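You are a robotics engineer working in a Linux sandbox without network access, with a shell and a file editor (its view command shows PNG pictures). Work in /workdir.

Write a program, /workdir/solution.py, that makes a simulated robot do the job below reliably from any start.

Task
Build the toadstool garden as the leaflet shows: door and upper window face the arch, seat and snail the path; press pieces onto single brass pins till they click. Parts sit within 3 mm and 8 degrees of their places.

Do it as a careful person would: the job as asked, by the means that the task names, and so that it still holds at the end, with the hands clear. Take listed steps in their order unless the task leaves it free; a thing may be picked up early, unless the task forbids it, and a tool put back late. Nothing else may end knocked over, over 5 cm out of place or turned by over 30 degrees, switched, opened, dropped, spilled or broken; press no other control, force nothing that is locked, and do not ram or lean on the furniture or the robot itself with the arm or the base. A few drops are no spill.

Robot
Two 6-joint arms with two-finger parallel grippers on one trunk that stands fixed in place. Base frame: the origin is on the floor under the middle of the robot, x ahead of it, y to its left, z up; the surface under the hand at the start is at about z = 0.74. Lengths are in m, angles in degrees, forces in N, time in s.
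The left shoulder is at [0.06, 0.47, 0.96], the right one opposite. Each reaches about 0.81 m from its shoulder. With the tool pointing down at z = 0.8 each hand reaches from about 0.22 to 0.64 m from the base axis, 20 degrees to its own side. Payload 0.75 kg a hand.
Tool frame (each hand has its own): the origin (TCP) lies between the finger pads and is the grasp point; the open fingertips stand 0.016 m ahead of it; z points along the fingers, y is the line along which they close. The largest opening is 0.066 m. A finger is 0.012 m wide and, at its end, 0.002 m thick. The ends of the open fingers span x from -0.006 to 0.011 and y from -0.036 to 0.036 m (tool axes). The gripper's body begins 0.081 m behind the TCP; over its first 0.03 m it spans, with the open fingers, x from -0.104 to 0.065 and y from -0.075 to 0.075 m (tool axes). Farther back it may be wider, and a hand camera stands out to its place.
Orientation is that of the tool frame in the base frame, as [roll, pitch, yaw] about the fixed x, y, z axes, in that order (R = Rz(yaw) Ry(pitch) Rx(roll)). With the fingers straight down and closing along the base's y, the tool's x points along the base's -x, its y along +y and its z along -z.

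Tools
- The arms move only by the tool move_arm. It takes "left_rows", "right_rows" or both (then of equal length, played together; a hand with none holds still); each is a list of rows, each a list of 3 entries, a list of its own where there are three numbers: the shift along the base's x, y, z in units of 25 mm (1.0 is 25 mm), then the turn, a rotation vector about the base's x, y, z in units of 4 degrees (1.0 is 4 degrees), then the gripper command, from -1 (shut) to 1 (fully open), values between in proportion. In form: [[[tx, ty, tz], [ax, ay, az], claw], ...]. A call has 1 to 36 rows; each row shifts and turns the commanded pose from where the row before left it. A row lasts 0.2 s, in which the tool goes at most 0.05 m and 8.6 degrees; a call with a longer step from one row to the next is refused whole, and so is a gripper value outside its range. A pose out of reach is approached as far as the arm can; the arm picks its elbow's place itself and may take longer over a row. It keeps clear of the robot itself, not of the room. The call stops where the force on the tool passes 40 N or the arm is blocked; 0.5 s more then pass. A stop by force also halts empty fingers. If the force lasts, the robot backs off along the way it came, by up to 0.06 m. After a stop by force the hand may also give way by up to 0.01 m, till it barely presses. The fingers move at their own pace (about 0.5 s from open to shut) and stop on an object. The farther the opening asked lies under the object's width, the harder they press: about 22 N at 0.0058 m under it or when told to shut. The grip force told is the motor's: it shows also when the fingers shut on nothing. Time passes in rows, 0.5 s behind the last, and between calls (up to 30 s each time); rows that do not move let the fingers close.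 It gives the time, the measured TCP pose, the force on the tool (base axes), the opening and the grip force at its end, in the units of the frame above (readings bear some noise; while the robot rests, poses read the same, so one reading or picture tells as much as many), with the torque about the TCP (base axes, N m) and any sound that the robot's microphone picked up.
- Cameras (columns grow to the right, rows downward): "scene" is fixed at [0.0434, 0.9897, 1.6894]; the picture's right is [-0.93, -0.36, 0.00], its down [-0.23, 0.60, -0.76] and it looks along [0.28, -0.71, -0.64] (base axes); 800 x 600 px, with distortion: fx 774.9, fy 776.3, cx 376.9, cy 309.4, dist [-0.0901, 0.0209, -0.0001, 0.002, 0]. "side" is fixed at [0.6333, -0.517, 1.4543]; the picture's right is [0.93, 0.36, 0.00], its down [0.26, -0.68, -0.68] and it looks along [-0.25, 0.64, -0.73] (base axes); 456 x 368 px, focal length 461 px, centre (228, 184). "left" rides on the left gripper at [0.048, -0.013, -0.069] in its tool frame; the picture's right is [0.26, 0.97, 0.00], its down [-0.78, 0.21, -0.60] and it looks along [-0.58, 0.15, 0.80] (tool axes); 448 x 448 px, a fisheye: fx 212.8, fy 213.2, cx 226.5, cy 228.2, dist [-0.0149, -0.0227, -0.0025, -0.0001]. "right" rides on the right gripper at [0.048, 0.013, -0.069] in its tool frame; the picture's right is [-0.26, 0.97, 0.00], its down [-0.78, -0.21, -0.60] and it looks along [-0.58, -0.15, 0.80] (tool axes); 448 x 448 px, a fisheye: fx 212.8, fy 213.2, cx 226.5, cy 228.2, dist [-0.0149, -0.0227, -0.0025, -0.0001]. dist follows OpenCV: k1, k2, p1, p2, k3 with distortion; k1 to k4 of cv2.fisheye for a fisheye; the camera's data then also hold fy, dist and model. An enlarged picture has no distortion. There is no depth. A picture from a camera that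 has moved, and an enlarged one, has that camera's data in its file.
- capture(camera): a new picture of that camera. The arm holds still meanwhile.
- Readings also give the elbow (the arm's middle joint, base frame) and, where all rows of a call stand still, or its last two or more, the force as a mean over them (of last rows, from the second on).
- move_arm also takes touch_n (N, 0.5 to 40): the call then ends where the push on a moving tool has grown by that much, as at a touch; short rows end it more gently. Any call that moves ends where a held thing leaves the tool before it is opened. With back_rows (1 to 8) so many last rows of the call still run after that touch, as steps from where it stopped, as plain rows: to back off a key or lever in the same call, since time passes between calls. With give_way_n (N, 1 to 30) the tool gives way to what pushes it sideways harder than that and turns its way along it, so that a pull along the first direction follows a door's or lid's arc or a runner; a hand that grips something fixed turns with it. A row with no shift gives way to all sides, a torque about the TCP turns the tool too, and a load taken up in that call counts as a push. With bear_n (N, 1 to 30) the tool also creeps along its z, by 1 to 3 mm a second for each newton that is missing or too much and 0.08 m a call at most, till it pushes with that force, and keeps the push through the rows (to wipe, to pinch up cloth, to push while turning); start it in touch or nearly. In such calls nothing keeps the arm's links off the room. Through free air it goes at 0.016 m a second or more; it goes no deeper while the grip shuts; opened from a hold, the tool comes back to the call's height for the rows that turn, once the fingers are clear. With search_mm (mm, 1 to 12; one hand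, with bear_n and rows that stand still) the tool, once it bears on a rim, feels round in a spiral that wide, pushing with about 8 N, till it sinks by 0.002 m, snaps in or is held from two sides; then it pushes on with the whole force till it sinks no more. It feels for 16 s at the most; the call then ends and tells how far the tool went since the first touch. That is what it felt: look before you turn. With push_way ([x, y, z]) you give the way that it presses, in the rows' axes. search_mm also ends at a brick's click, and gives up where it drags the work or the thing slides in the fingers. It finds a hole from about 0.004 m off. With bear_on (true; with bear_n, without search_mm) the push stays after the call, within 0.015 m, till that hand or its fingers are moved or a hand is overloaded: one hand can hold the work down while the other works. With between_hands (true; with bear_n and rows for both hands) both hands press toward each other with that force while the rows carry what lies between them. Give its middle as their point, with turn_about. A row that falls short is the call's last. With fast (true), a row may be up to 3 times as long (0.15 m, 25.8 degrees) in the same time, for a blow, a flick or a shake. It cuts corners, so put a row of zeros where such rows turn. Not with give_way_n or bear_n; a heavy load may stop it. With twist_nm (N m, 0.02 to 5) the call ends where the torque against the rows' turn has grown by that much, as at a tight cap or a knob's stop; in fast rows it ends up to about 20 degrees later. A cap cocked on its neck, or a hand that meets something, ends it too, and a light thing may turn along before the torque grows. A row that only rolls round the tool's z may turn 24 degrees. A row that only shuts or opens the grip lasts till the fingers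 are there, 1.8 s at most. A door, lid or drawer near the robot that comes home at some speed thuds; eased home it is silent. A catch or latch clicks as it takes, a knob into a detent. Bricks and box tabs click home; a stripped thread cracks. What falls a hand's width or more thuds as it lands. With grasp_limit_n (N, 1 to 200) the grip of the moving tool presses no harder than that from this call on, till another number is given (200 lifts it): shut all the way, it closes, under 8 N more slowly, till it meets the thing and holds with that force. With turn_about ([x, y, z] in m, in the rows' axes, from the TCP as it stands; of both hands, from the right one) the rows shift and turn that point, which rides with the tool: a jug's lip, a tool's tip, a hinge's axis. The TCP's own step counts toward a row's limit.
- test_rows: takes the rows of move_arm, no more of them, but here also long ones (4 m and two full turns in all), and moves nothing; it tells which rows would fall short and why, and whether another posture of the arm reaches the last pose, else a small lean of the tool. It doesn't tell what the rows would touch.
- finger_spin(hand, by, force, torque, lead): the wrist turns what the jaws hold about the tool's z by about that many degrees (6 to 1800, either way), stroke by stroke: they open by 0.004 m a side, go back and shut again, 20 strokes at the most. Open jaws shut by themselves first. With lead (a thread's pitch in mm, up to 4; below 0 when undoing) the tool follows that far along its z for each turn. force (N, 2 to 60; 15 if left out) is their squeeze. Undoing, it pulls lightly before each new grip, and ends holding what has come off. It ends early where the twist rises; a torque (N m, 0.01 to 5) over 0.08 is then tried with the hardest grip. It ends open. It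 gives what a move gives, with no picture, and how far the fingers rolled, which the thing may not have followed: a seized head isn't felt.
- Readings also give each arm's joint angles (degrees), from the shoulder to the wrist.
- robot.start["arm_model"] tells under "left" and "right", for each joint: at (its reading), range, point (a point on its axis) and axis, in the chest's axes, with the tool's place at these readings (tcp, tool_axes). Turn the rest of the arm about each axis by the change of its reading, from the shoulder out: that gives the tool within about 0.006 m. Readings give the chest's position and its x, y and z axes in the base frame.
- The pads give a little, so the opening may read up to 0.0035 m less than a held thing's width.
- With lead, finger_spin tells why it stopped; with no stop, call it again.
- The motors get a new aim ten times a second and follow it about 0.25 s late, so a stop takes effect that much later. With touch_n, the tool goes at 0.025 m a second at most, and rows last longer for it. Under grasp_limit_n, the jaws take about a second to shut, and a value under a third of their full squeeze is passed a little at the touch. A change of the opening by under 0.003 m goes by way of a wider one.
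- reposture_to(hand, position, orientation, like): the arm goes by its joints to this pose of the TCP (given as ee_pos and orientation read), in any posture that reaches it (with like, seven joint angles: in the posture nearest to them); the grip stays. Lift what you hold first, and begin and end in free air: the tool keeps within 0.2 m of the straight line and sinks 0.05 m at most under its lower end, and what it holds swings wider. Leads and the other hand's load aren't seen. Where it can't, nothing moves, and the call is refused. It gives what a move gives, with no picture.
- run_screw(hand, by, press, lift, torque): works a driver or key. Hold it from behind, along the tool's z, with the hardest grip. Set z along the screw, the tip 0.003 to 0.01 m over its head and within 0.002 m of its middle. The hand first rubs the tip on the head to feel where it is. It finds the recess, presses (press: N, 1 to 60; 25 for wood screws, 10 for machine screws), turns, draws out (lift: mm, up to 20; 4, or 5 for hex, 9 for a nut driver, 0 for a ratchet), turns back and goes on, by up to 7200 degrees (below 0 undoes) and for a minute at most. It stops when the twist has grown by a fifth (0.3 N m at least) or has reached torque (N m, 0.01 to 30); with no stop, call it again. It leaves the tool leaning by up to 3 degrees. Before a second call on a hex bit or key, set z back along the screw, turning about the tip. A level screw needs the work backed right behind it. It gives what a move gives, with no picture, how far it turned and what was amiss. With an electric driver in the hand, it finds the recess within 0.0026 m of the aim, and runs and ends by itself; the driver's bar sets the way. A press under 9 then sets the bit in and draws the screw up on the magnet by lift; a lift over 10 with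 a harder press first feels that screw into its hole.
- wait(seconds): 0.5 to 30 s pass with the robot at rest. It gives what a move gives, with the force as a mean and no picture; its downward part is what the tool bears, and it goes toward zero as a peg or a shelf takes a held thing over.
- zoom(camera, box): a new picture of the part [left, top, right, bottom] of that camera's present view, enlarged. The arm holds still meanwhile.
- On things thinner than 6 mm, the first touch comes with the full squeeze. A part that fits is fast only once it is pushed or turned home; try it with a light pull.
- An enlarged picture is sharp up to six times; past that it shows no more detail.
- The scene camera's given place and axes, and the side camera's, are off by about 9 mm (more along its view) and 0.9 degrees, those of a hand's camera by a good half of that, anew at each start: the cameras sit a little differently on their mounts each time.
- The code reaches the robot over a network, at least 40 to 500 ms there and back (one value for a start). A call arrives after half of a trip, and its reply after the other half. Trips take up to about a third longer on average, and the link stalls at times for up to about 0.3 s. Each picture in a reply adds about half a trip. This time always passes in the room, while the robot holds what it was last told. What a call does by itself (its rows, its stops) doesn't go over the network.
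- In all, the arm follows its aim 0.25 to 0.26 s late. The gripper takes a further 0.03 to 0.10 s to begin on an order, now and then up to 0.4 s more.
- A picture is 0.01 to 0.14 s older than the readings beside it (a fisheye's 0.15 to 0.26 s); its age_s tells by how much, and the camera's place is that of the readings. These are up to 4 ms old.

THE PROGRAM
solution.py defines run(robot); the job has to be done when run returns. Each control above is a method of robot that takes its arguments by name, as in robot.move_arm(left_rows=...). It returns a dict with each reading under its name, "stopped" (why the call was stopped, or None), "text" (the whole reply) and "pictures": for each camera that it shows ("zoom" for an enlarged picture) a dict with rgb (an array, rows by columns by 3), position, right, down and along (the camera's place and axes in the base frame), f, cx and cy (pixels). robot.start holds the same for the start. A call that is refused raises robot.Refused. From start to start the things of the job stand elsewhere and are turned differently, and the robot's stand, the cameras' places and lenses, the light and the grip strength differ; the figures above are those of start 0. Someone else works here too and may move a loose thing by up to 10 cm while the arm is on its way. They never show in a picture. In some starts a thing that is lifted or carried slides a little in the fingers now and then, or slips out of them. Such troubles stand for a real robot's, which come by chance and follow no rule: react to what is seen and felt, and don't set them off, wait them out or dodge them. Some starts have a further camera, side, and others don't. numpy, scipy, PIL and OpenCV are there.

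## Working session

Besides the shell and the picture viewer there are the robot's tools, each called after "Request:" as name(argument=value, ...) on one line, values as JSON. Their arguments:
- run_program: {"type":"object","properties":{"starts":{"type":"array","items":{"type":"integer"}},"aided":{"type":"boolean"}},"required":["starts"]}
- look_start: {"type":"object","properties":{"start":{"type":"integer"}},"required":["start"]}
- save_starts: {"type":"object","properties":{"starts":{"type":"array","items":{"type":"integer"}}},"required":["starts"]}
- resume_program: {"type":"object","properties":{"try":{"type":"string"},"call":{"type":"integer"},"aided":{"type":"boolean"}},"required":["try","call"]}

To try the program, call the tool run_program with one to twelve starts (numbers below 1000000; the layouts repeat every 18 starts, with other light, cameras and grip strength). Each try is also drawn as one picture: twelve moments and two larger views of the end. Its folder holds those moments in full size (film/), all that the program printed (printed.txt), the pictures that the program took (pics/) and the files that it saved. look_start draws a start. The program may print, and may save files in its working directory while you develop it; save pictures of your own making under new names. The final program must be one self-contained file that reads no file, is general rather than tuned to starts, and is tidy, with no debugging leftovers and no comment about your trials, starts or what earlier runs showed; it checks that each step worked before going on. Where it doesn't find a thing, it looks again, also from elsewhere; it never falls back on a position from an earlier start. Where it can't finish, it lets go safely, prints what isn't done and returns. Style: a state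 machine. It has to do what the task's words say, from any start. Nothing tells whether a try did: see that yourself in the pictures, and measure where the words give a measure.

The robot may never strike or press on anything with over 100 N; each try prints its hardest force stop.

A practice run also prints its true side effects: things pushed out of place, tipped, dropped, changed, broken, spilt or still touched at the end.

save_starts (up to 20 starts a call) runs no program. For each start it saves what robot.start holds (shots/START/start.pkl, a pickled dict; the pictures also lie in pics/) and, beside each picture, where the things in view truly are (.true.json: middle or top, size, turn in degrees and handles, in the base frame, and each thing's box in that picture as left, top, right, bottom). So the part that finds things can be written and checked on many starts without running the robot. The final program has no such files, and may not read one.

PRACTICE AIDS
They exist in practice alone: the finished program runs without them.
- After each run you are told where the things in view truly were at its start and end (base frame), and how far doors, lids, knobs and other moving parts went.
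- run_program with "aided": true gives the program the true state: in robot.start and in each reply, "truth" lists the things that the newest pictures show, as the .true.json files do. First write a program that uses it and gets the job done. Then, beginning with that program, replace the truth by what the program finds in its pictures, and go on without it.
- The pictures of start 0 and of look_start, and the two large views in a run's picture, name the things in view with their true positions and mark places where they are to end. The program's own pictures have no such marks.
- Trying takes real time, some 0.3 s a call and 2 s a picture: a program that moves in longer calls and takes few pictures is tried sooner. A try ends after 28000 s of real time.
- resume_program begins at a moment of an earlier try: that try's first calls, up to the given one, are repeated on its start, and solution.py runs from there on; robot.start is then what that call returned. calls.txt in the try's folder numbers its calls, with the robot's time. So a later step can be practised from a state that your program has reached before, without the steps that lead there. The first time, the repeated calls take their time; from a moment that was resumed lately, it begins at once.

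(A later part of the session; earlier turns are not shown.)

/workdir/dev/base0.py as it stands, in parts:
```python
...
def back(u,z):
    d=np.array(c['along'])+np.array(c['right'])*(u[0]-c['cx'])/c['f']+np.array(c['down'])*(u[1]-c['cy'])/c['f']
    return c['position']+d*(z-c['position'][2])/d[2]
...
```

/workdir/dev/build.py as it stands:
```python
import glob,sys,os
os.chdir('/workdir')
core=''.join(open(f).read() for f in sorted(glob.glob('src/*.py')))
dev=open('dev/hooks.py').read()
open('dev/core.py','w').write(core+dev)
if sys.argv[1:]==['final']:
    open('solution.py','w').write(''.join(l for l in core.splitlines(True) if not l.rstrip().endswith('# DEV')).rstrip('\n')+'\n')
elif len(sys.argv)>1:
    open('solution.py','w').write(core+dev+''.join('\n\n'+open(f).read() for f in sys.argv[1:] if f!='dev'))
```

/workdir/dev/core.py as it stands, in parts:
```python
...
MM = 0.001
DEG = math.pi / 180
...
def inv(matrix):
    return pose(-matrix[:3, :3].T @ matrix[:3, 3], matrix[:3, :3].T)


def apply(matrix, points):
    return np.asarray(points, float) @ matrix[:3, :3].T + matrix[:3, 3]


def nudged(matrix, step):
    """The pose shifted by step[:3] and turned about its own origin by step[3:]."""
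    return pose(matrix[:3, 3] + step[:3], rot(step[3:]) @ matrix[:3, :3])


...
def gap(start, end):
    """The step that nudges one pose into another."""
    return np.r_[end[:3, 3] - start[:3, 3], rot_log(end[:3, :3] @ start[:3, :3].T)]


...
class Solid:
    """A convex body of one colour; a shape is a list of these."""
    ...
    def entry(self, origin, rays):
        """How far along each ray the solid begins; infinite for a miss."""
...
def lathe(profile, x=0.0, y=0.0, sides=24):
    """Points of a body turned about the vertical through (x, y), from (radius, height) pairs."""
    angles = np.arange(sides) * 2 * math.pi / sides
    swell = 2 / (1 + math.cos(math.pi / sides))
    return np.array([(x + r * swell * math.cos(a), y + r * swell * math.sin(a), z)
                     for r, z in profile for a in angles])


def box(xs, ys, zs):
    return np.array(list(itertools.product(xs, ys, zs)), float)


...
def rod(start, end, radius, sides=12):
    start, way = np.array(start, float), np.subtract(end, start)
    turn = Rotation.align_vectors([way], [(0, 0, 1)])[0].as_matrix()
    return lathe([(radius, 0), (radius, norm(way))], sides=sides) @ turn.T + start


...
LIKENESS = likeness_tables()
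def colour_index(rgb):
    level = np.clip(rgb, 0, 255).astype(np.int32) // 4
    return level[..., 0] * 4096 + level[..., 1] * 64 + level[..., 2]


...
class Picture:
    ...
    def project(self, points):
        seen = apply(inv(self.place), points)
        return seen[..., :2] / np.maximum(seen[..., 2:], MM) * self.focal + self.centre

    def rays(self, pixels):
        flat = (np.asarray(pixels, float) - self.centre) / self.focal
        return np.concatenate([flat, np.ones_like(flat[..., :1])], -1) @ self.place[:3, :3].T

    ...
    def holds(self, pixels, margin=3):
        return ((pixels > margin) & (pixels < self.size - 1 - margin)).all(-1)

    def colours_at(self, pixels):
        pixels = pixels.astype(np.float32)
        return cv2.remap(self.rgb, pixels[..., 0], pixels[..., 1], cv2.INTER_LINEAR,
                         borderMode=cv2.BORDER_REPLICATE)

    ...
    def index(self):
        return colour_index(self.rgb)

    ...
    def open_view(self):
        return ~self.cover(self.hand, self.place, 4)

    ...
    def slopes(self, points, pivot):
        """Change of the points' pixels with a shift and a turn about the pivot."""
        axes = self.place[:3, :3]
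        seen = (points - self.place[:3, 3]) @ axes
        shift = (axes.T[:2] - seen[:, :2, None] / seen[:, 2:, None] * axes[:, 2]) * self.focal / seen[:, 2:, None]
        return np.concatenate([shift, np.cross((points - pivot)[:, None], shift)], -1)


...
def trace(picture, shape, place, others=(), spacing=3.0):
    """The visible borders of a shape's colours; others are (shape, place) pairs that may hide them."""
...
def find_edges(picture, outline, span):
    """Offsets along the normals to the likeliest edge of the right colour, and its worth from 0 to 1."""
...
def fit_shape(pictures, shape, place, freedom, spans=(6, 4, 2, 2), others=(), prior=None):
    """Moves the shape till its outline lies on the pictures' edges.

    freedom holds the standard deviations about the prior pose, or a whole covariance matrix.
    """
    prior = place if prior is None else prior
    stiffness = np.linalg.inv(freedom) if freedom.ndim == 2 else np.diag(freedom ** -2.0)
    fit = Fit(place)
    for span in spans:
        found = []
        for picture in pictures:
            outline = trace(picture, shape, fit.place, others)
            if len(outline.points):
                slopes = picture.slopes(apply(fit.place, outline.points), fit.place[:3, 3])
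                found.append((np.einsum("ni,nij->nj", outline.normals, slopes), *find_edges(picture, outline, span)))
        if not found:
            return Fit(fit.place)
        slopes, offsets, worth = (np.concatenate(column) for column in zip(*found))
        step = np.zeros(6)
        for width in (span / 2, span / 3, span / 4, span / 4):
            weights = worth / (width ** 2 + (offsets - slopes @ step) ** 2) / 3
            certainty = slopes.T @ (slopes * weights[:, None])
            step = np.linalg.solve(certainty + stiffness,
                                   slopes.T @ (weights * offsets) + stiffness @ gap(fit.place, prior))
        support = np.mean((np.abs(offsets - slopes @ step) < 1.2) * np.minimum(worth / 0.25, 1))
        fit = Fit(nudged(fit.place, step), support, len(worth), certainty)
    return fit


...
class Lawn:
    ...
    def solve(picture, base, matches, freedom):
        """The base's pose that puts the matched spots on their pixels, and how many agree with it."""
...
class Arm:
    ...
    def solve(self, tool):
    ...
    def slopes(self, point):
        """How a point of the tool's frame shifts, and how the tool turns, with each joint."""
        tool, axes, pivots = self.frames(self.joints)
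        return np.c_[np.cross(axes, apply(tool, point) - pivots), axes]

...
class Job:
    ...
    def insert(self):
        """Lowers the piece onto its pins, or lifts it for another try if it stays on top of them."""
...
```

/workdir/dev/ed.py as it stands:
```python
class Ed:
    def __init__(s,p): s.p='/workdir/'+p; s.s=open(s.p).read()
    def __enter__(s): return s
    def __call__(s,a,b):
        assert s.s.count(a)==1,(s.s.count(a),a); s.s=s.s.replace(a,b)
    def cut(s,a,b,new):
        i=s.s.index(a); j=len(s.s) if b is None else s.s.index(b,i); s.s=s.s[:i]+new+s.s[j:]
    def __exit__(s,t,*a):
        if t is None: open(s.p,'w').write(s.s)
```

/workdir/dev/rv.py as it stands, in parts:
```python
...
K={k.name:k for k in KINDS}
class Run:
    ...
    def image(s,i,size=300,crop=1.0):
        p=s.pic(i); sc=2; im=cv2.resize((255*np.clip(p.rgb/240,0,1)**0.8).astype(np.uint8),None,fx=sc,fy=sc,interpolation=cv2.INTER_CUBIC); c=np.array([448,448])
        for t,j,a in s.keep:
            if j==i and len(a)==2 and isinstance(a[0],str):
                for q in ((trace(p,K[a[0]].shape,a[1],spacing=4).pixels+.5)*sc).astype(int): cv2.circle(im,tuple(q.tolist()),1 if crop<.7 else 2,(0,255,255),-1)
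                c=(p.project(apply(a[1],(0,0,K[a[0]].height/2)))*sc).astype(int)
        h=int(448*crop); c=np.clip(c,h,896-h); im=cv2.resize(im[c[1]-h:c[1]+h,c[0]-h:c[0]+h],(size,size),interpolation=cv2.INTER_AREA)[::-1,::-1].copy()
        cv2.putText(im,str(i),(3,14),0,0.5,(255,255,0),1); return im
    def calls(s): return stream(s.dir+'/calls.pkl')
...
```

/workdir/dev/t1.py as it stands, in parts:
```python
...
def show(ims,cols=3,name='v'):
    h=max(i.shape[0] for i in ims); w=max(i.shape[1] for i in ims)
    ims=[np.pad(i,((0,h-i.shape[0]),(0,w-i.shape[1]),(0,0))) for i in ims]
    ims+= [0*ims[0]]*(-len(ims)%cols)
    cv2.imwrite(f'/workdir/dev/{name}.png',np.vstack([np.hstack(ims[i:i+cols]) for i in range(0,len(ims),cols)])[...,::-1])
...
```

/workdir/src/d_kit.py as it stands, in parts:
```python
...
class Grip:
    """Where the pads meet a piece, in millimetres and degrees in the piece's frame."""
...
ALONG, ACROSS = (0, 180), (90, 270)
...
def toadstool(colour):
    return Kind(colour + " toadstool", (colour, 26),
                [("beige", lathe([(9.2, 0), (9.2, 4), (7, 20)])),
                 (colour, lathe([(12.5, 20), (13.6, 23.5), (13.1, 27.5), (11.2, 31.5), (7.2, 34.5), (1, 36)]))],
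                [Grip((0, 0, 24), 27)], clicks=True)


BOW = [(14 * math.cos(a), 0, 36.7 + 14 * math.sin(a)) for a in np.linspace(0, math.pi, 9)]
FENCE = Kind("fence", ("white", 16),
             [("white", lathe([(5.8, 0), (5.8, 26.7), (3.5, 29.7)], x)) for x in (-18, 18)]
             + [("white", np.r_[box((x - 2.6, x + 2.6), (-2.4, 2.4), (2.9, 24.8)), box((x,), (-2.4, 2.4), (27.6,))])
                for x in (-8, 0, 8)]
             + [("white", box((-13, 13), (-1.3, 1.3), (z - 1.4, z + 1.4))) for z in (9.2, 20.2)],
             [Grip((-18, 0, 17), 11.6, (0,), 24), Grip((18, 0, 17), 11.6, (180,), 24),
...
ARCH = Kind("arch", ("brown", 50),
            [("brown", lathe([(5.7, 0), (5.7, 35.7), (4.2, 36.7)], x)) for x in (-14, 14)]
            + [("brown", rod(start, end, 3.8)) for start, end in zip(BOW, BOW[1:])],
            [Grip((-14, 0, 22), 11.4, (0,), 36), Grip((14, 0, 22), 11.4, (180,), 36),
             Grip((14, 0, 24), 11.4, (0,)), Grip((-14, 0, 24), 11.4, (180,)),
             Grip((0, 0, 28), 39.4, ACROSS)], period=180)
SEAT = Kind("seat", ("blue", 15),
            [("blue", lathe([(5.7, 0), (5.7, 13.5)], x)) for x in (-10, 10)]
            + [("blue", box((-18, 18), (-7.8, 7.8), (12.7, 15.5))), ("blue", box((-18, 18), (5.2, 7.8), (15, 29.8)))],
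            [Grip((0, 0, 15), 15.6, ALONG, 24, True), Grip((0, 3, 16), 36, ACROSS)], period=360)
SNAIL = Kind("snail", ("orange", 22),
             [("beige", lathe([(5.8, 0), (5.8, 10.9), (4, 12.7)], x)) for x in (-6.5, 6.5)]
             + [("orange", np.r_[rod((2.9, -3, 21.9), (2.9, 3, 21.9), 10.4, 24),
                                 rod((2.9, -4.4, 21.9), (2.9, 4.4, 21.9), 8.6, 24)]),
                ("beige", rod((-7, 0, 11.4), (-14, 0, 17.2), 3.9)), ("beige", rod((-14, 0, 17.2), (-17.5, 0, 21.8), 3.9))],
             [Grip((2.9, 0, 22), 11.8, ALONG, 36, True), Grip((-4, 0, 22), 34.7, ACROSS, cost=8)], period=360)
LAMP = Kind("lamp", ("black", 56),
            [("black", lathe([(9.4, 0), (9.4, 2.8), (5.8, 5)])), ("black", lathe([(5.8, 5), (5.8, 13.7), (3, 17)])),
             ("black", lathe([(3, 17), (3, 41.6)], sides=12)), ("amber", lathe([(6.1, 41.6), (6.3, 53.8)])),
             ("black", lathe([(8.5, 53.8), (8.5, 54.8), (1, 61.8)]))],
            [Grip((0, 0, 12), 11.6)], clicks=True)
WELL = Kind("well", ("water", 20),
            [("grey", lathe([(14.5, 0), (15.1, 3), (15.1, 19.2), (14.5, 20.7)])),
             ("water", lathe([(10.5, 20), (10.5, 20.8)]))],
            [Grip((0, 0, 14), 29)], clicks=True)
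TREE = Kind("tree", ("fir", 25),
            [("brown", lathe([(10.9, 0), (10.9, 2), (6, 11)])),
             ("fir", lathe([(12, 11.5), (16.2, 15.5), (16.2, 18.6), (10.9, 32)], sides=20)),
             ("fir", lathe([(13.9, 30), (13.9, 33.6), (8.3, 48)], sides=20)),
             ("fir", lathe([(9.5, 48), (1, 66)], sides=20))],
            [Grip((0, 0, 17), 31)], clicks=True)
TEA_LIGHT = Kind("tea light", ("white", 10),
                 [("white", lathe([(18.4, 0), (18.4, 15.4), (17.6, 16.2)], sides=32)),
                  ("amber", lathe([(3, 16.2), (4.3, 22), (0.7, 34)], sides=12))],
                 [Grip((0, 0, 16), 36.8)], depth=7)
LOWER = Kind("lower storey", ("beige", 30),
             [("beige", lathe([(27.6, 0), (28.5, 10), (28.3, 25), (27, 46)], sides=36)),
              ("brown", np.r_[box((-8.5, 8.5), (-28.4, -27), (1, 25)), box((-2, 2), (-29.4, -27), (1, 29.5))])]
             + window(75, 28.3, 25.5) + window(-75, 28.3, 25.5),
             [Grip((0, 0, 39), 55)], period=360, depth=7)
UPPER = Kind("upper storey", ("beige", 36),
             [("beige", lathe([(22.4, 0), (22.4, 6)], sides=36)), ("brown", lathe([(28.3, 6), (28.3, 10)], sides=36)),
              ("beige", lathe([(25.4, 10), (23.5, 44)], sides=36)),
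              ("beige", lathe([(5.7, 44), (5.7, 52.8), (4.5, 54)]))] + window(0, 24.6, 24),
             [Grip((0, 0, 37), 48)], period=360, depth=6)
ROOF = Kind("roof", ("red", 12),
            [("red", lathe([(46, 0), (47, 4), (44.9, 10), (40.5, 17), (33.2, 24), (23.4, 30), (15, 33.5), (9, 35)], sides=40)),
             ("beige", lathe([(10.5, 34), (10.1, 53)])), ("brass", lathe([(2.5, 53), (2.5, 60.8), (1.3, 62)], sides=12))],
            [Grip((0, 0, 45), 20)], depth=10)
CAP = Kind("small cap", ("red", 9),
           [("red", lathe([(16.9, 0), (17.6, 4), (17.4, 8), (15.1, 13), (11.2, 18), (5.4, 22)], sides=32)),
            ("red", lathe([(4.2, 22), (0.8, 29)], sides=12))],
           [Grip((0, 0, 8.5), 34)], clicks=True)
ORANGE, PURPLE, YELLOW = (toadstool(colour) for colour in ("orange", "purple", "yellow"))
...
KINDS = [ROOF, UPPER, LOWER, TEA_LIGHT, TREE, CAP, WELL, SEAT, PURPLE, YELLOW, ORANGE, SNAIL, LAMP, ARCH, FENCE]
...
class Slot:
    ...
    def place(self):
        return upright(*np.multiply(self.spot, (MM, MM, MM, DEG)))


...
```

View /workdir/dev/v.png

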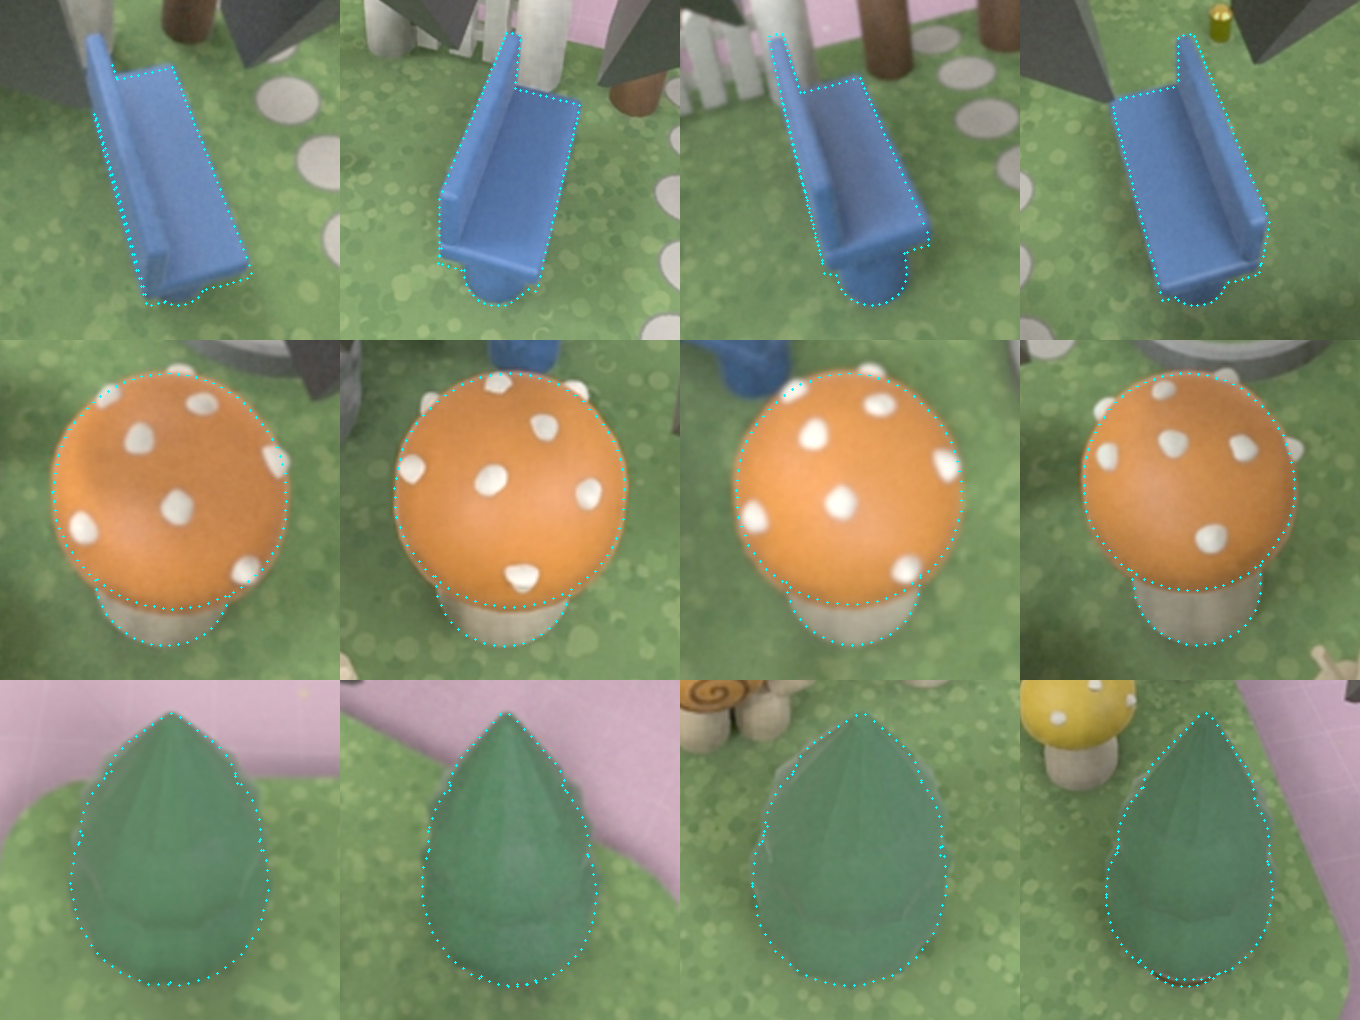

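```bash
cd /workdir/dev && cat > refit.py <<'EOF'
"""refit the decimal literals of a shape expression on seated/standing pictures"""
from known import *
import re
def data(n,starts,kinds,look=True):
    G=[]
    for s in starts:
        r=Run(n,s); L={i:a for t,i,a in r.keep if t=='lawn' and a[0] is not None}
        for t,i,a in r.keep:
            if t=='check' and K[a[0]] in kinds:
                for j in (i,i-1):
                    if j in L:
                        T=L[j][0]@L[j][1]; k=K[a[0]]; loose=k in(TEA_LIGHT,LOWER,UPPER,ROOF,CAP)
                        G.append((k,r.pic(j),T,np.array([.8 if loose else .25]*2+[.25]+[.3 if j==i else 1]*2+[(3 if loose else .5) if k.period else .01])))
            if t=='look' and look and K[a[0]] in kinds and a[1][2,3]<0.75:
                k=K[a[0]]; G.append((k,r.pic(i),a[1],np.array([3,3,.5,.1,.1,3 if k.period else .01])))
    return G
def refit(expr,G,spans=(6,4,3,2),sp=0.7):
    lits=list(dict.fromkeys(re.findall(r'\d+\.\d+',expr))); p0=np.array(lits,float); n=len(p0)
    code=compile(re.sub(r'\d+\.\d+',lambda m:f'p[{lits.index(m[0])}]',expr),'e','eval')
    fn=lambda p,k:eval(code,dict(globals(),p=p,colour=k.colour)); x=np.zeros(n); Y=np.zeros((len(G),6)); U=np.repeat([MM,DEG],3)
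    for span in spans:
        rows=[]; cache={}
        for (k,pic,T0,sig),y in zip(G,Y):
            if k not in cache: cache[k]=(fn(p0+x,k),[fn(p0+x+0.02*e,k) for e in np.eye(n)],[Solid(c,P) for c,P in fn(p0+x,k)])
            raw,moved,shape=cache[k]; T=nudged(T0,y*U); o=trace(pic,shape,T)
            if len(o.points)<10: rows.append(None); continue
            d,w=find_edges(pic,o,span); S=[pic.project(apply(T,P*MM))@o.normals.T for c,P in raw]
            j=np.array([np.abs(s.max(0)-(o.pixels*o.normals).sum(1))+9*(o.colours!=c) for s,(c,P) in zip(S,raw)]).argmin(0)
            J=np.zeros((len(d),n)); sl=np.einsum('ni,nij->nj',o.normals,pic.slopes(apply(T,o.points),T[:3,3]))
            for q in np.unique(j):
                v=S[q].argmax(0)[j==q]
                J[j==q]=np.array([(((m[q][1][v]-raw[q][1][v])*MM@T[:3,:3].T)*sl[j==q,:3]).sum(1)/0.02 for m in moved]).T
            rows.append((J,sl*U,d,w))
        dx=np.zeros(n); dY=0*Y
        for width in (span/2,span/3,span/4,span/4):
            H=np.eye(n)/sp**2; b=-x/sp**2; back=[]
            for i,row in enumerate(rows):
                if row is None: continue
                J,B,d,w=row; W=w/(width**2+(d-J@dx-B@dY[i])**2)/3; s=G[i][3]**-2.
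                Ci=np.linalg.inv(B.T@(B*W[:,None])+np.diag(s)); E=J.T@(B*W[:,None]); g=B.T@(W*d)-s*Y[i]
                H+=J.T@(J*W[:,None])-E@Ci@E.T; b+=J.T@(W*d)-E@Ci@g; back.append((i,Ci,E,g))
            dx=np.linalg.solve(H,b)
            for i,Ci,E,g in back: dY[i]=Ci@(g-E.T@dx)
        x=x+dx; Y=Y+dY
    sd=np.sqrt(np.diag(np.linalg.inv(H))); new=re.sub(r'\d+\.\d+',lambda m:f'{(p0+x)[lits.index(m[0])]:.2f}'+('' if sd[lits.index(m[0])]<0.15 else '?'),expr)
    return new,lambda k:[Solid(c,P) for c,P in fn(p0+x,k)],np.median(np.abs(np.concatenate([r[2] for r in rows if r is not None])))
def test(G,shape):
    """error of free fits (as in the fingers) at the known poses"""
    E=[]
    for k,pic,T,sig in G:
        if sig[0]<1:
            f=fit_shape([pic],shape(k),T,np.array([2*MM]*3+[2*DEG,2*DEG,(2 if k.period else .01)*DEG]),(6,3,2,2)); d=gap(T,f.place)[:3]/MM; ray=T[:3,3]-pic.place[:3,3]; ray/=norm(ray)
            E.append((d@ray,norm(d-ray*(d@ray)),f.support))
    E=np.array(E); return f'depth {np.median(E[:,0]):.1f}±{1.48*np.median(np.abs(E[:,0]-np.median(E[:,0]))):.1f} side {np.median(E[:,1]):.1f} sup {np.median(E[:,2]):.2f} min {E[:,2].min():.2f}'
def go(kinds,expr,n=18,starts=(36,37,39,40,41,42,43),views=0):
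    G=data(n,starts,kinds); new,shape,e=refit(expr,G); print(kinds[0].name,len(G),'res',round(e,2),'| old',test(G,lambda k:k.shape),'| new',test(G,shape)); print(new,flush=True); return G,shape
EOF
cat > r1.py <<'EOF'
from refit import *
go([SEAT],'[("blue", lathe([(5.70, 0), (5.70, 14)], x)) for x in (-10, 10)] + [("blue", box((-18.0, 18.0), (-7.81, 7.80), (12.7, 15.5))), ("blue", box((-18.01, 18.01), (5.2, 7.80), (15, 29.8)))]')
go([ORANGE,PURPLE,YELLOW],'[("beige", lathe([(9.2, 0), (9.21, 4), (7.0, 20)])), (colour, lathe([(12.7, 19.5), (13.9, 23), (13.4, 27), (11.5, 31), (7.6, 34), (1, 36.0)]))]')
go([TREE],'[("brown", lathe([(10.9, 0), (10.9, 2), (6, 11)])), ("fir", lathe([(12, 11.5), (16.2, 15.5), (16.2, 18.6), (10.91, 32)], sides=20)), ("fir", lathe([(13.9, 30.0), (13.9, 33.6), (8.3, 48)], sides=20)), ("fir", lathe([(10.5, 45.0), (10.5, 48.5), (0.8, 66.0)], sides=20))]')
go([WELL],'[("grey", lathe([(14.5, 0), (15.1, 3), (15.11, 19), (14.51, 20.7)])), ("water", lathe([(10.5, 20), (10.5, 20.8)]))]')
go([LAMP],'[("black", lathe([(9.4, 0), (9.4, 2.8), (5.8, 5.0)])), ("black", lathe([(5.8, 5.0), (5.8, 13.7), (3.0, 17.0)])), ("black", lathe([(3.0, 17.0), (3.0, 41.6)], sides=12)), ("amber", lathe([(6.1, 41.6), (6.3, 53.8)])), ("black", lathe([(8.5, 53.8), (8.5, 54.8), (1, 61.8)]))]')
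EOF
cat > r2.py <<'EOF'
from refit import *
go([FENCE],'[("white", lathe([(5.8, 0), (5.8, 26.7), (3.5, 29.7)], x)) for x in (-18, 18)] + [("white", np.r_[box((x - 2.6, x + 2.6), (-2.4, 2.4), (2.9, 24.8)), box((x,), (-2.4, 2.4), (27.6,))]) for x in (-8.0, 0, 8.0)] + [("white", box((-13, 13), (-1.3, 1.3), (z - 1.4, z + 1.4))) for z in (9.2, 20.2)]',starts=(39,40,41,42))
go([ARCH],'[("brown", lathe([(5.7, 0), (5.7, 35.7), (4.2, 36.7)], x)) for x in (-14, 14)] + [("brown", rod((14 * math.cos(a), 0, 36.71 + 14.0 * math.sin(a)), (14 * math.cos(a + math.pi / 8), 0, 36.71 + 14.0 * math.sin(a + math.pi / 8)), 3.8)) for a in np.arange(8) * math.pi / 8]')
go([SNAIL],'[("beige", lathe([(5.8, 0), (5.8, 10.9), (4.0, 12.7)], x / 2)) for x in (-13, 13)] + [("orange", np.r_[rod((2.9, -3.0, 21.9), (2.9, 3.0, 21.9), 10.4, 24), rod((2.9, -4.4, 21.9), (2.9, 4.4, 21.9), 8.6, 24)]), ("beige", rod((-7, 0, 11.4), (-14, 0, 17.2), 3.9)), ("beige", rod((-14, 0, 17.2), (-17.5, 0, 21.8), 3.9))]')
go([TEA_LIGHT],'[("white", lathe([(18.4, 0), (18.4, 15.4), (17.6, 16.2)], sides=32)), ("amber", lathe([(3.0, 16.2), (4.3, 22.0), (0.7, 34.0)], sides=12))]')
go([CAP],'[("red", lathe([(16.9, 0), (17.6, 4), (17.4, 8), (15.1, 13), (11.2, 18), (5.4, 22)], sides=32)), ("red", lathe([(4.2, 22), (0.8, 29.0)], sides=12))]')
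go([ROOF],'[("red", lathe([(46.0, 0), (47.0, 4), (44.9, 10), (40.5, 17), (33.2, 24), (23.4, 30), (15.0, 33), (9, 35.0)], sides=40)), ("beige", lathe([(10.5, 34), (10.1, 53.0)])), ("brass", lathe([(2.5, 53.0), (2.5, 60.8), (1.3, 62.0)], sides=12))]')
EOF
export OMP_NUM_THREADS=1 OPENBLAS_NUM_THREADS=1; (python r1.py > r1.out 2>&1 &  python r2.py > r2.out 2>&1; wait); cat r1.out r2.out | sed 's/lathe//g; s/"//g; s/, /,/g'
```

```text
seat 35 res 0.25 | old depth -2.0±0.5 side 0.4 sup 0.92 min 0.77 | new depth -0.4±0.4 side 0.3 sup 0.96 min 0.88
[(blue,([(5.67,0),(5.67,14)],x)) for x in (-10,10)] + [(blue,box((-17.79,17.79),(-7.88,7.93),(13.42,16.56))),(blue,box((-17.76,17.76),(5.08,7.93),(15,29.50)))]
orange toadstool 59 res 0.3 | old depth -1.0±1.1 side 0.2 sup 0.78 min 0.44 | new depth -0.3±0.4 side 0.1 sup 0.85 min 0.44
[(beige,([(9.24,0),(9.28,4),(6.90,20)])),(colour,([(13.58,20.85),(13.79,23),(13.41,27),(11.72,31),(8.12,34),(1,36.16?)]))]
tree 37 res 0.68 | old depth -0.7±0.8 side 0.1 sup 0.61 min 0.52 | new depth -0.1±0.5 side 0.2 sup 0.62 min 0.53
[(brown,([(10.98,0),(10.98,2),(6,11)])),(fir,([(12,11.71?),(16.37,15.71),(16.37,20.73?),(10.98?,32)],sides=20)),(fir,([(13.95,30.58?),(13.95,35.77),(9.05,48)],sides=20)),(fir,([(9.32,45.00?),(9.32,49.09),(0.56?,66.15?)],sides=20))]
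well 19 res 0.41 | old depth 0.4±0.2 side 0.1 sup 0.71 min 0.43 | new depth 0.2±0.3 side 0.1 sup 0.68 min 0.49
[(grey,([(14.50,0),(15.07,3),(15.27,19),(14.22,21.21)])),(water,([(10.50,20),(10.50,20.43)]))]
lamp 20 res 0.2 | old depth -0.7±0.6 side 0.5 sup 0.86 min 0.50 | new depth -0.4±0.4 side 0.3 sup 0.82 min 0.51
[(black,([(9.43,0),(9.43,3.04),(5.86,5.00?)])),(black,([(5.86,5.00?),(5.86,13.64?),(2.92,17.20?)])),(black,([(2.92,17.20?),(2.92,41.86)],sides=12)),(amber,([(6.21,41.86),(6.43,53.88)])),(black,([(8.42,53.88),(8.42,55.48),(1,61.27)]))]
fence 53 res 0.18 | old depth -0.6±0.4 side 0.4 sup 0.96 min 0.74 | new depth -0.2±0.4 side 0.4 sup 0.97 min 0.75
[(white,([(5.80,0),(5.80,26.87),(3.47,29.97)],x)) for x in (-18,18)] + [(white,np.r_[box((x - 2.58,x + 2.58),(-2.48,2.48),(2.99,24.76)),box((x,),(-2.48,2.48),(27.89,))]) for x in (-8.01,0,8.01)] + [(white,box((-13,13),(-1.52,1.52),(z - 1.31?,z + 1.31?))) for z in (9.36,20.37)]
arch 22 res 0.32 | old depth -0.5±0.4 side 0.4 sup 0.78 min 0.44 | new depth -0.2±0.4 side 0.3 sup 0.79 min 0.48
[(brown,([(5.71,0),(5.71,35.73),(4.60?,36.99?)],x)) for x in (-14,14)] + [(brown,rod((14 * math.cos(a),0,37.02 + 13.79 * math.sin(a)),(14 * math.cos(a + math.pi / 8),0,37.02 + 13.79 * math.sin(a + math.pi / 8)),3.83)) for a in np.arange(8) * math.pi / 8]
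snail 23 res 0.44 | old depth -0.4±0.5 side 0.6 sup 0.74 min 0.61 | new depth 0.0±0.3 side 0.4 sup 0.76 min 0.66
[(beige,([(5.79,0),(5.79,11.24?),(4.00?,12.72?)],x / 2)) for x in (-13,13)] + [(orange,np.r_[rod((2.96,-3.01,21.88),(2.96,3.01,21.88),10.46,24),rod((2.96,-4.98,21.88),(2.96,4.98,21.88),7.12,24)]),(beige,rod((-7,0,10.73),(-14,0,16.65),3.86)),(beige,rod((-14,0,16.65),(-17.63,0,22.35),3.86))]
tea light 18 res 0.27 | old depth -1.2±0.4 side 0.8 sup 0.74 min 0.51 | new depth -0.2±0.5 side 0.7 sup 0.75 min 0.56
[(white,([(18.56,0),(18.56,15.57),(18.36,16.01)],sides=32)),(amber,([(2.59,16.01),(4.35,22.36),(0.78,33.51?)],sides=12))]
small cap 16 res 0.41 | old depth 0.5±0.4 side 0.9 sup 0.59 min 0.20 | new depth -0.0±0.9 side 1.1 sup 0.68 min 0.50
[(red,([(17.47,0),(17.79,4),(17.62,8),(14.42,13),(9.81,18),(5.52?,22)],sides=32)),(red,([(4.52,22),(0.97?,27.78?)],sides=12))]
roof 18 res 0.32 | old depth -0.1±0.5 side 1.0 sup 0.84 min 0.66 | new depth 0.1±0.4 side 0.9 sup 0.88 min 0.77
[(red,([(45.16,0),(47.04,4),(44.98,10),(40.40,17),(33.59,24),(23.36?,30),(15.00?,33),(9,35.00?)],sides=40)),(beige,([(10.80,34),(10.05,53.40)])),(brass,([(2.36,53.40),(2.36,60.64),(1.18?,61.71?)],sides=12))]
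```

```bash
cd /workdir && python - <<'EOF'
import sys; sys.path.insert(0,'dev')
from ed import Ed
with Ed('src/d_kit.py') as e:
    e("lathe([(9.2, 0), (9.2, 4), (7, 20)])","lathe([(9.25, 0), (9.25, 4), (6.9, 20)])")
    e("[(12.5, 20), (13.6, 23.5), (13.1, 27.5), (11.2, 31.5), (7.2, 34.5), (1, 36)]","[(13.6, 20.8), (13.85, 23), (13.45, 27), (11.75, 31), (8.15, 34), (1, 36.1)]")
    e("36.7 + 14 * math.sin(a))","37 + 13.85 * math.sin(a))")
    e("(5.8, 26.7), (3.5, 29.7)","(5.8, 26.9), (3.5, 30)")
    e("(-2.4, 2.4), (2.9, 24.8)), box((x,), (-2.4, 2.4), (27.6,))","(-2.5, 2.5), (3, 24.8)), box((x,), (-2.5, 2.5), (27.9,))")
    e("(-1.3, 1.3), (z - 1.4, z + 1.4))) for z in (9.2, 20.2)","(-1.5, 1.5), (z - 1.4, z + 1.4))) for z in (9.4, 20.4)")
    e("lathe([(5.7, 0), (5.7, 35.7), (4.2, 36.7)], x)","lathe([(5.75, 0), (5.75, 35.8), (4.6, 37)], x)")
    e("rod(start, end, 3.8)","rod(start, end, 3.85)")
    e("(5.7, 13.5)], x)","(5.7, 14)], x)")
    e('box((-18, 18), (-7.8, 7.8), (12.7, 15.5))), ("blue", box((-18, 18), (5.2, 7.8), (15, 29.8)))]','box((-17.8, 17.8), (-7.9, 7.9), (13.4, 16.7))),\n               ("blue", box((-17.8, 17.8), (5.1, 7.9), (15, 29.6)))]')
    e("Grip((0, 0, 15), 15.6, ALONG","Grip((0, 0, 15.5), 15.8, ALONG")
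    e("(5.8, 10.9), (4, 12.7)","(5.8, 11.2), (4, 12.7)")
    e.cut('np.r_[rod((2.9, -3, 21.9)','             [Grip((2.9','''np.r_[rod((3, -3, 21.9), (3, 3, 21.9), 10.45, 24), rod((3, -5, 21.9), (3, 5, 21.9), 7.1, 24)]),
                ("beige", rod((-7, 0, 10.7), (-14, 0, 16.7), 3.9)), ("beige", rod((-14, 0, 16.7), (-17.6, 0, 22.3), 3.9))],
''')
    e("Grip((2.9, 0, 22)","Grip((3, 0, 22)")
    e.cut('            [("black", lathe([(9.4, 0)','WELL =','''            [("black", lathe([(9.45, 0), (9.45, 3), (5.9, 5)])), ("black", lathe([(5.9, 5), (5.9, 13.7), (3, 17.2)])),
             ("black", lathe([(3, 17.2), (3, 41.9)], sides=12)), ("amber", lathe([(6.2, 41.9), (6.45, 53.9)])),
             ("black", lathe([(8.45, 53.9), (8.45, 55.5), (1, 61.4)]))],
            [Grip((0, 0, 12), 11.8), Grip((0, 0, 15), 11.8, cost=3), Grip((0, 0, 54.5), 16.9, cost=15)], clicks=True)
''')
    e("(15.1, 19.2), (14.5, 20.7)","(15.25, 19), (14.2, 21.1)")
    e("[(10.5, 20), (10.5, 20.8)]","[(10.5, 20), (10.5, 20.5)]")
    e.cut('            [("brown", lathe([(10.9, 0)','            [Grip((0, 0, 17), 31)','''            [("brown", lathe([(11, 0), (11, 2), (6, 11)])),
             ("fir", lathe([(12, 11.7), (16.4, 15.7), (16.4, 20.7), (11, 32)], sides=20)),
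             ("fir", lathe([(14, 30.6), (14, 35.8), (9, 48)], sides=20)),
             ("fir", lathe([(9.3, 45), (9.3, 49.1), (0.6, 66.1)], sides=20))],
''')
    e("[(18.4, 0), (18.4, 15.4), (17.6, 16.2)]","[(18.55, 0), (18.55, 15.6), (18.3, 16)]")
    e("[(3, 16.2), (4.3, 22), (0.7, 34)]","[(2.6, 16), (4.35, 22.4), (0.8, 33.5)]")
    e("[(46, 0), (47, 4), (44.9, 10), (40.5, 17), (33.2, 24), (23.4, 30), (15, 33.5), (9, 35)]","[(45.2, 0), (47, 4), (45, 10), (40.4, 17), (33.6, 24), (23.4, 30), (15, 33), (9, 35)]")
    e('[(10.5, 34), (10.1, 53)])), ("brass", lathe([(2.5, 53), (2.5, 60.8), (1.3, 62)], sides=12))]','[(10.8, 34), (10.05, 53.2)])), ("brass", lathe([(2.4, 53.2), (2.4, 60.8), (1.2, 62)], sides=12))]')
    e("[(16.9, 0), (17.6, 4), (17.4, 8), (15.1, 13), (11.2, 18), (5.4, 22)]","[(17.5, 0), (17.8, 4), (17.6, 8), (14.4, 13), (9.8, 18), (5.5, 22)]")
    e("[(4.2, 22), (0.8, 29)]","[(4.5, 22), (1, 28)]")
EOF
python dev/build.py; cd dev; cat > col2.py <<'EOF'
from refit import *
import collections
C=collections.defaultdict(list)
for k,pic,T,sig in data(18,(37,39,40,41,42,43),KINDS):
    px=np.random.default_rng(0).uniform(pic.project(apply(T,k.skin)).min(0),pic.project(apply(T,k.skin)).max(0),(500,2)); px=px[pic.holds(px)]
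    def first(px):
        R=pic.rays(px); o=apply(inv(T),pic.place[:3,3]); E=np.array([s.entry(o,R@T[:3,:3]) for s in k.shape]); return np.where(np.isfinite(E.min(0)),np.array([s.colour for s in k.shape])[E.argmin(0)],'')
    c=first(px); ok=pic.open_view[px[:,1].astype(int),px[:,0].astype(int)]&(c!='')
    for d in((3,0),(-3,0),(0,3),(0,-3)): ok&=first(px+d)==c
    for n in set(c[ok]):
        v=pic.colours_at(px[ok&(c==n)][None])[0]
        if len(v)>5: C[k.name[:5],n].append(v)
for key,V in C.items():
    L=[np.median(LIKENESS[key[1]][colour_index(v)]) for v in V]
    if np.percentile(L,10)<0.85:
        A=np.vstack(V); o=np.argsort(A.sum(1)); n=len(o)
        print(*key,f'like {np.median(L):.2f} p10 {np.percentile(L,10):.2f}',[tuple(np.median(A[o[int(a*n):int(b*n)]],0).astype(int).tolist()) for a,b in((0,.05),(.2,.3),(.45,.55),(.9,.98))])
EOF
python col2.py
```

```text
lamp black like 0.97 p10 0.78 [(19, 20, 18), (44, 44, 44), (53, 52, 54), (76, 77, 80)]
lamp amber like 0.81 p10 0.31 [(55, 47, 20), (103, 91, 39), (171, 143, 69), (201, 168, 90)]
well grey like 0.83 p10 0.52 [(38, 38, 33), (44, 60, 70), (54, 74, 87), (126, 125, 123)]
purpl purple like 0.99 p10 0.76 [(41, 34, 44), (78, 59, 103), (93, 71, 123), (132, 115, 160)]
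purpl beige like 0.94 p10 0.84 [(60, 57, 49), (85, 78, 62), (99, 92, 74), (155, 135, 116)]
tea l amber like 0.99 p10 0.69 [(103, 91, 54), (142, 122, 76), (168, 144, 93), (203, 177, 114)]
tree brown like 0.68 p10 0.58 [(53, 40, 23), (62, 47, 36), (70, 56, 46), (88, 72, 63)]
upper brown like 0.95 p10 0.73 [(60, 42, 32), (77, 53, 38), (85, 59, 42), (146, 131, 105)]
lower brown like 0.70 p10 0.34 [(45, 33, 20), (61, 47, 32), (72, 54, 39), (107, 91, 73)]
upper pane like 0.41 p10 0.08 [(62, 40, 24), (76, 50, 29), (126, 94, 41), (156, 121, 52)]
```

```bash
cd /workdir && sed -i 's/("amber", lathe(\[(6.2, 41.9)/("brass", lathe([(6.2, 41.9)/' src/d_kit.py && awk '/ITEM well/{f=1} /ITEM orange/{f=0} f' runs/018_start39/log.txt | grep -v "shot\|lawn" | cut -c1-130 | tail -36; awk '/ITEM tree/{n++} n==2' runs/018_start37/log.txt | grep -v "shot\|lawn\|steer" | cut -c1-120 | head -24
```

```text
960/924     steer [ 0.8  2.6 -2. ] [0.8 9.4 2.9] -> [ 1.3  0.  -0.1] [ 0.6 -0.7  0.2]
961/925     steer [ 1.3  0.  -5.4] [ 5.3 -2.8 -5.1] -> [ 0.9 -0.2 -0.1] [ 0.8 -0.9  0. ]
961/926     steer [ 0.9 -0.2 -2.8] [ 0.4 -0.7 -3.4] -> [-0.3 -0.7 -0.9] [ 0.7 -0.7  0. ]
962/927     steer [-0.3 -0.7 -1.7] [-2.3 -2.6  0.9] -> [-1.8 -0.7 -1.2] [ 0.5 -0.5  0. ]
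963/928     steer [-1.8 -0.7 -1.2] [-4.2  3.2  2.6] -> [-0.5  0.2 -0.4] [ 0.6 -0.7  0.1]
964/929     steer [-0.5  0.2 -0.4] [-0.5  0.2 -0.6] -> [-0.3  0.1 -0.5] [ 0.6 -0.6  0.1]
964/929   over [ 0.3 -0.1 10.  -0.6  0.6 -0.1]
964/930     steer [-0.3  0.1 -2. ] [-1.2 -0.4 -4.6] -> [0.1 0.3 0.1] [ 0.6 -0.5  0.3]
965/931     steer [ 0.1  0.3 -1.4] [ 0.1 -1.5 -4.8] -> [ 0.   0.1 -0.1] [ 0.4 -0.3  0.4]
966/932     steer [ 0.   0.1 -2.1] [-1.6 -0.1 -5.1] -> [0.2 0.6 1.2] [ 0.2 -0.1  0.6]
967/933    ! None ['heard: snap']
967/933     steer [ 0.2  0.6 -3.3] [ 1.4 -1.5 -5.5] -> [ 0.1  0.2 -0. ] [ 0.  -0.   0.5]
967/933   in [-0.1 -0.2  0.  -0.   0.  -0.5] True
968/934    ! None ['heard: pop']
968/935   held 0.45 171 [-0.1 -0.   0.2  0.1 -0.2 -0.1] 27.6
968/935  SEATED well 0 [-0.4 -0.  -0.1  0.   0.2 -0. ] False
969/936    ! None ['heard: snap']
969/936   RETRY
971/937    ! None ['heard: pop']
972/939   held 0.65 172 [0.  0.1 0.1 0.1 0.2 0. ] 27.6
973/940     steer [-1.1 -0.7 -6.8] [ 0.  -1.7 -6.8] -> [-0.1  0.1 -0.3] [ 0.3  0.1 -0.2]
974/941     steer [-0.1  0.1 -3.5] [ 0.3  0.3 -3.3] -> [-0.1  0.3  1.1] [ 0.3  0.1 -0.2]
974/941   over [ 0.1 -0.3  9.9 -0.3 -0.1  0.2]
975/942     steer [-0.1  0.3 -1.9] [1.4 4.2 1.7] -> [1.  1.2 0.1] [ 0.6 -0.4 -0.3]
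976/943     steer [ 1.   1.2 -1.4] [-1.6  2.3 -1.4] -> [ 1.   1.3 -0.6] [ 0.7 -0.5 -0.1]
976/944     steer [ 1.   1.3 -2.6] [ 0.4  0.3 -2. ] -> [ 0.4  0.8 -1.6] [ 0.6 -0.4 -0. ]
977/945     steer [ 0.4  0.8 -6.1] [ 4.2 -3.5 -4. ] -> [ 0.2  0.4 -3.8] [ 0.7 -0.4 -0.2]
977/945   in [-0.2 -0.4  3.8 -0.7  0.4  0.2] False
978/946   press 4 [-0.1 -1.   2.2 -0.7  0.1  0.3] False
979/947   press 7 [-0.6 -0.6  0.6 -0.6 -0.1  0.3] False
980/948    ! None ['heard: snap']
980/948   press 10 [-0.6 -0.8 -0.7 -0.6 -0.3  0.3] True
980/950   held 0.45 172 [ 0.   0.  -0.2 -0.1 -1.5  0.1] 27.6
980/950  SEATED well 1 [-0.1  0.2 -0.2  1.  -0.  -0. ] True
984/952   left [-2.7 -1.2 -2.8 -0.3  0.5  0.5]
984/953  CHECK well 0.7 [ 0.1  0.1 -0.6 -0.6 -0.  -0. ]
1301/1108 ITEM tree (85, 60, 0, 0) from [620.1  56.6] left [ 0.  0. 17.] tilt 40.0 head -45.0 cost 8.9
1306/1111   look 0.82 [-1.   0.5 -0.  -0.  -0.   0. ]
1315/1121   down [-0.  -0.5  0.5  0.2  0.2  0.6]
1316/1122   shut 30.2 31.0 [-0.2 -0.5 -0.2  0.3  0.5  0.6]
1320/1125   held 0.51 206 [ 0.8 -0.1  0.3 -0.1  4.2 -0.9] 30.2
1322/1127   held 0.5 200 [-0.1  0.   0.2  0.  -0.1 -0. ] 30.2
1330/1135   over [ 0.3  0.2 10.   0.5  0.3  0.5]
1330/1136   in [ 1.3 -1.1 10.4 -0.3 -0.2  0.7] False
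1331/1137   feel 2 [ 1.1 -0.9 10.  -0.3 -0.3  0.4] False
1332/1138   feel 4 [ 0.9 -0.6  9.7 -0.2 -0.1  0.5] False
1333/1139   feel 6 [ 0.7 -0.7  9.7 -0.2 -0.1  0.3] False
1334/1140   RETRY
1337/1143   held 0.42 200 [-0.2 -0.1  0.8 -0.2  0.   0.1] 30.6
1343/1149   over [ 0.3 -0.2  9.8  0.6  0.   0.2]
1346/1152   in [-0.3 -0.1  7.5 -0.3 -0.5  0.4] False
1347/1153   feel 2 [-1.1  1.   5.3 -0.2 -0.4  0.4] False
1348/1154   press 4 [-1.1  1.8  4.5 -0.1 -0.1  0.7] False
1349/1155   press 7 [-1.6  2.4  3.  -0.   0.2  0.9] False
1350/1156   press 10 [-2.2  3.1  1.5  0.2  0.4  0.7] False
1350/1157   press 14 [-2.4  3.4  1.5  0.1  0.7  0.9] False
1352/1159   held 0.29 203 [ 0.9  0.1  0.2 -0.1  1.1  0.2] 30.4
1352/1159  SEATED tree 1 [-2.4  2.6  1.9 -0.1  1.  -0. ] False
1353/1160   RETRY
1357/1163   held 0.27 202 [ 0.5 -0.2  0.5 -0.1 -0.9  0.2] 30.4
```

```bash
cd /workdir && python dev/build.py && cd dev && python - <<'EOF'
from rv import *
ims=[]
for s,name,k in ((37,'tree',0),(37,'tree',3),(37,'tree',5),(43,'tree',0),(43,'tree',3),(41,'small cap',1),(42,'small cap',2),(43,'small cap',1),(41,'lamp',1),(43,'lamp',1)):
    r=Run(18,s); i=[i for t,i,a in r.keep if t=='held' and a[0]==name][k]; ims.append(r.image(i,300))
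show(ims,5)
EOF
```

```text
(no output)
```

View /workdir/dev/v.png

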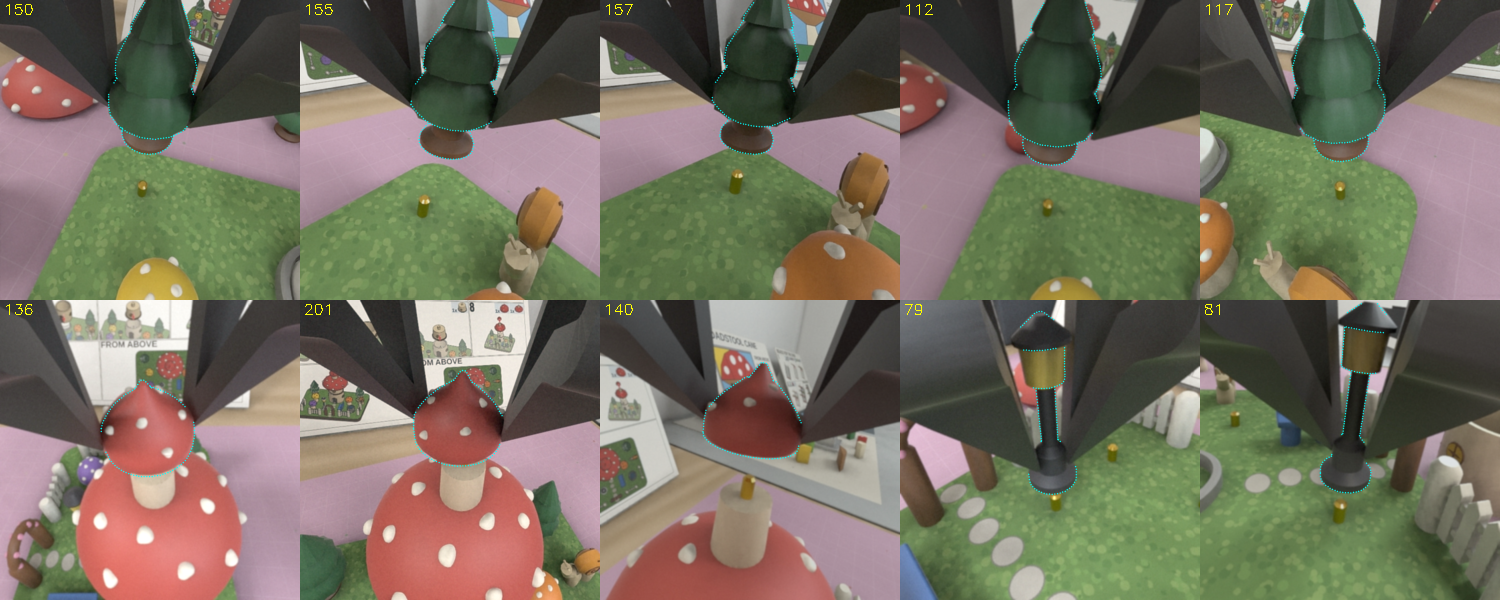

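```bash
cd /workdir/dev && cat > moved.py <<'EOF'
"""jumps of things that were not being handled: python moved.py RUN"""
from tr import *
for d in sorted(glob.glob(f'/workdir/runs/{int(sys.argv[1]):03d}_start*')):
    r=Run(int(sys.argv[1]),int(d.split('_start')[1])); C=r.calls(); last={}; hands=[]; out=[]
    for n,(name,kw,rep) in enumerate(C):
        for s in('left','right'):
            if s+'_ee_pos' in rep: hands.append((n,np.array(rep[s+'_ee_pos'])))
        for x in rep.get('truth') or []:
            if x['name']=='picket fence': continue
            c=np.array(x['centre']); o=last.get(x['name'])
            if o and norm(c-o[1])>0.008:
                near=min(norm(h-o[1]) for m,h in hands if m>=o[0]-1)
                if near>0.045: out.append(f"{x['name'][-9:]} calls {o[0]}..{n} t {rep['clock']:.0f} by {((c-o[1])/MM).round()} turn {x['yaw']-o[2]} nearest {near:.2f} before {min(norm(h-o[1]) for m,h in hands if m<o[0]):.2f}")
            last[x['name']]=(n,c,x['yaw'])
    if out: print(d.split('_start')[1],out[:4])
EOF
python moved.py 18; grep -n "ITEM\|TROUBLE" ../runs/018_start42/log.txt | cut -c1-90 | sed -n 7,24p
```

```text
42 ['nge snail calls 397..398 t 556 by [-10.   2.   0.] turn -1.0 nearest 0.08 before 0.02', 'nge snail calls 579..580 t 740 by [-8.  3.  0.] turn -2.0 nearest 0.08 before 0.02', 'nge snail calls 778..779 t 937 by [-10.   2.   0.] turn -2.0 nearest 0.08 before 0.03', 'toadstool calls 1054..1055 t 1281 by [ 35. -49.   0.] turn 0.0 nearest 0.05 before 0.07']
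252:401/261 ITEM snail (100, 17, 0, 0) from [372.1  67.1] right [ 2.9  0.  22. ] tilt 30.0
291:435/293 ITEM seat aside from [ 502.6 -195.6] right [ 0.  0. 15.] tilt 0.0 head 0.0 cos
311:468/317 ITEM seat (33, -33, 0, -90) from [289.5 -69.7] left [ 0.  0. 15.] tilt 10.0 he
479:617/463 TROUBLE the seat does not go into its place
504:646/490 ITEM seat (33, -33, 0, -90) from [479.5 242.6] left [ 0.  0. 15.] tilt 10.0 he
683:803/649 TROUBLE the seat does not go into its place
699:824/667 ITEM seat (33, -33, 0, -90) from [472.5 244.7] left [ 0.  0. 15.] tilt 10.0 he
884:984/830 TROUBLE the seat does not go into its place
894:999/842 ITEM seat (33, -33, 0, -90) from [476.3 244.5] left [ 0.  0. 15.] tilt 0.0 hea
934:1040/876 ITEM lamp aside from [371.1 -49. ] right [ 0.  0. 12.] tilt 10.0 head 60.0 co
955:1076/901 ITEM lamp (-28, -35, 0, 0) from [303.7  -1. ] left [ 0.  0. 12.] tilt 0.0 hea
997:1120/936 ITEM well (73, -34, 0, 0) from [ 376.7 -100.9] right [ 0.  0. 14.] tilt 20.0 
1038:1157/969 ITEM orange toadstool (55, 8, 0, 0) from [644.9 -49.5] right [ 0.  0. 24.] t
1077:1193/1000 ITEM purple toadstool aside from [ 665.6 -200.3] right [ 0.  0. 24.] tilt 4
1095:1231/1022 ITEM purple toadstool (-70, -36, 0, 0) from [306.1   0.3] left [ 0.  0. 24.
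1134:1275/1054 ITEM yellow toadstool aside from [ 615.2 -163.8] right [ 0.  0. 24.] tilt 3
1137:1281/1057 TROUBLE the yellow toadstool is not where it was
1157:1352/1097 ITEM yellow toadstool aside from [ 650. -213.] right [ 0.  0. 24.] tilt 30.
```

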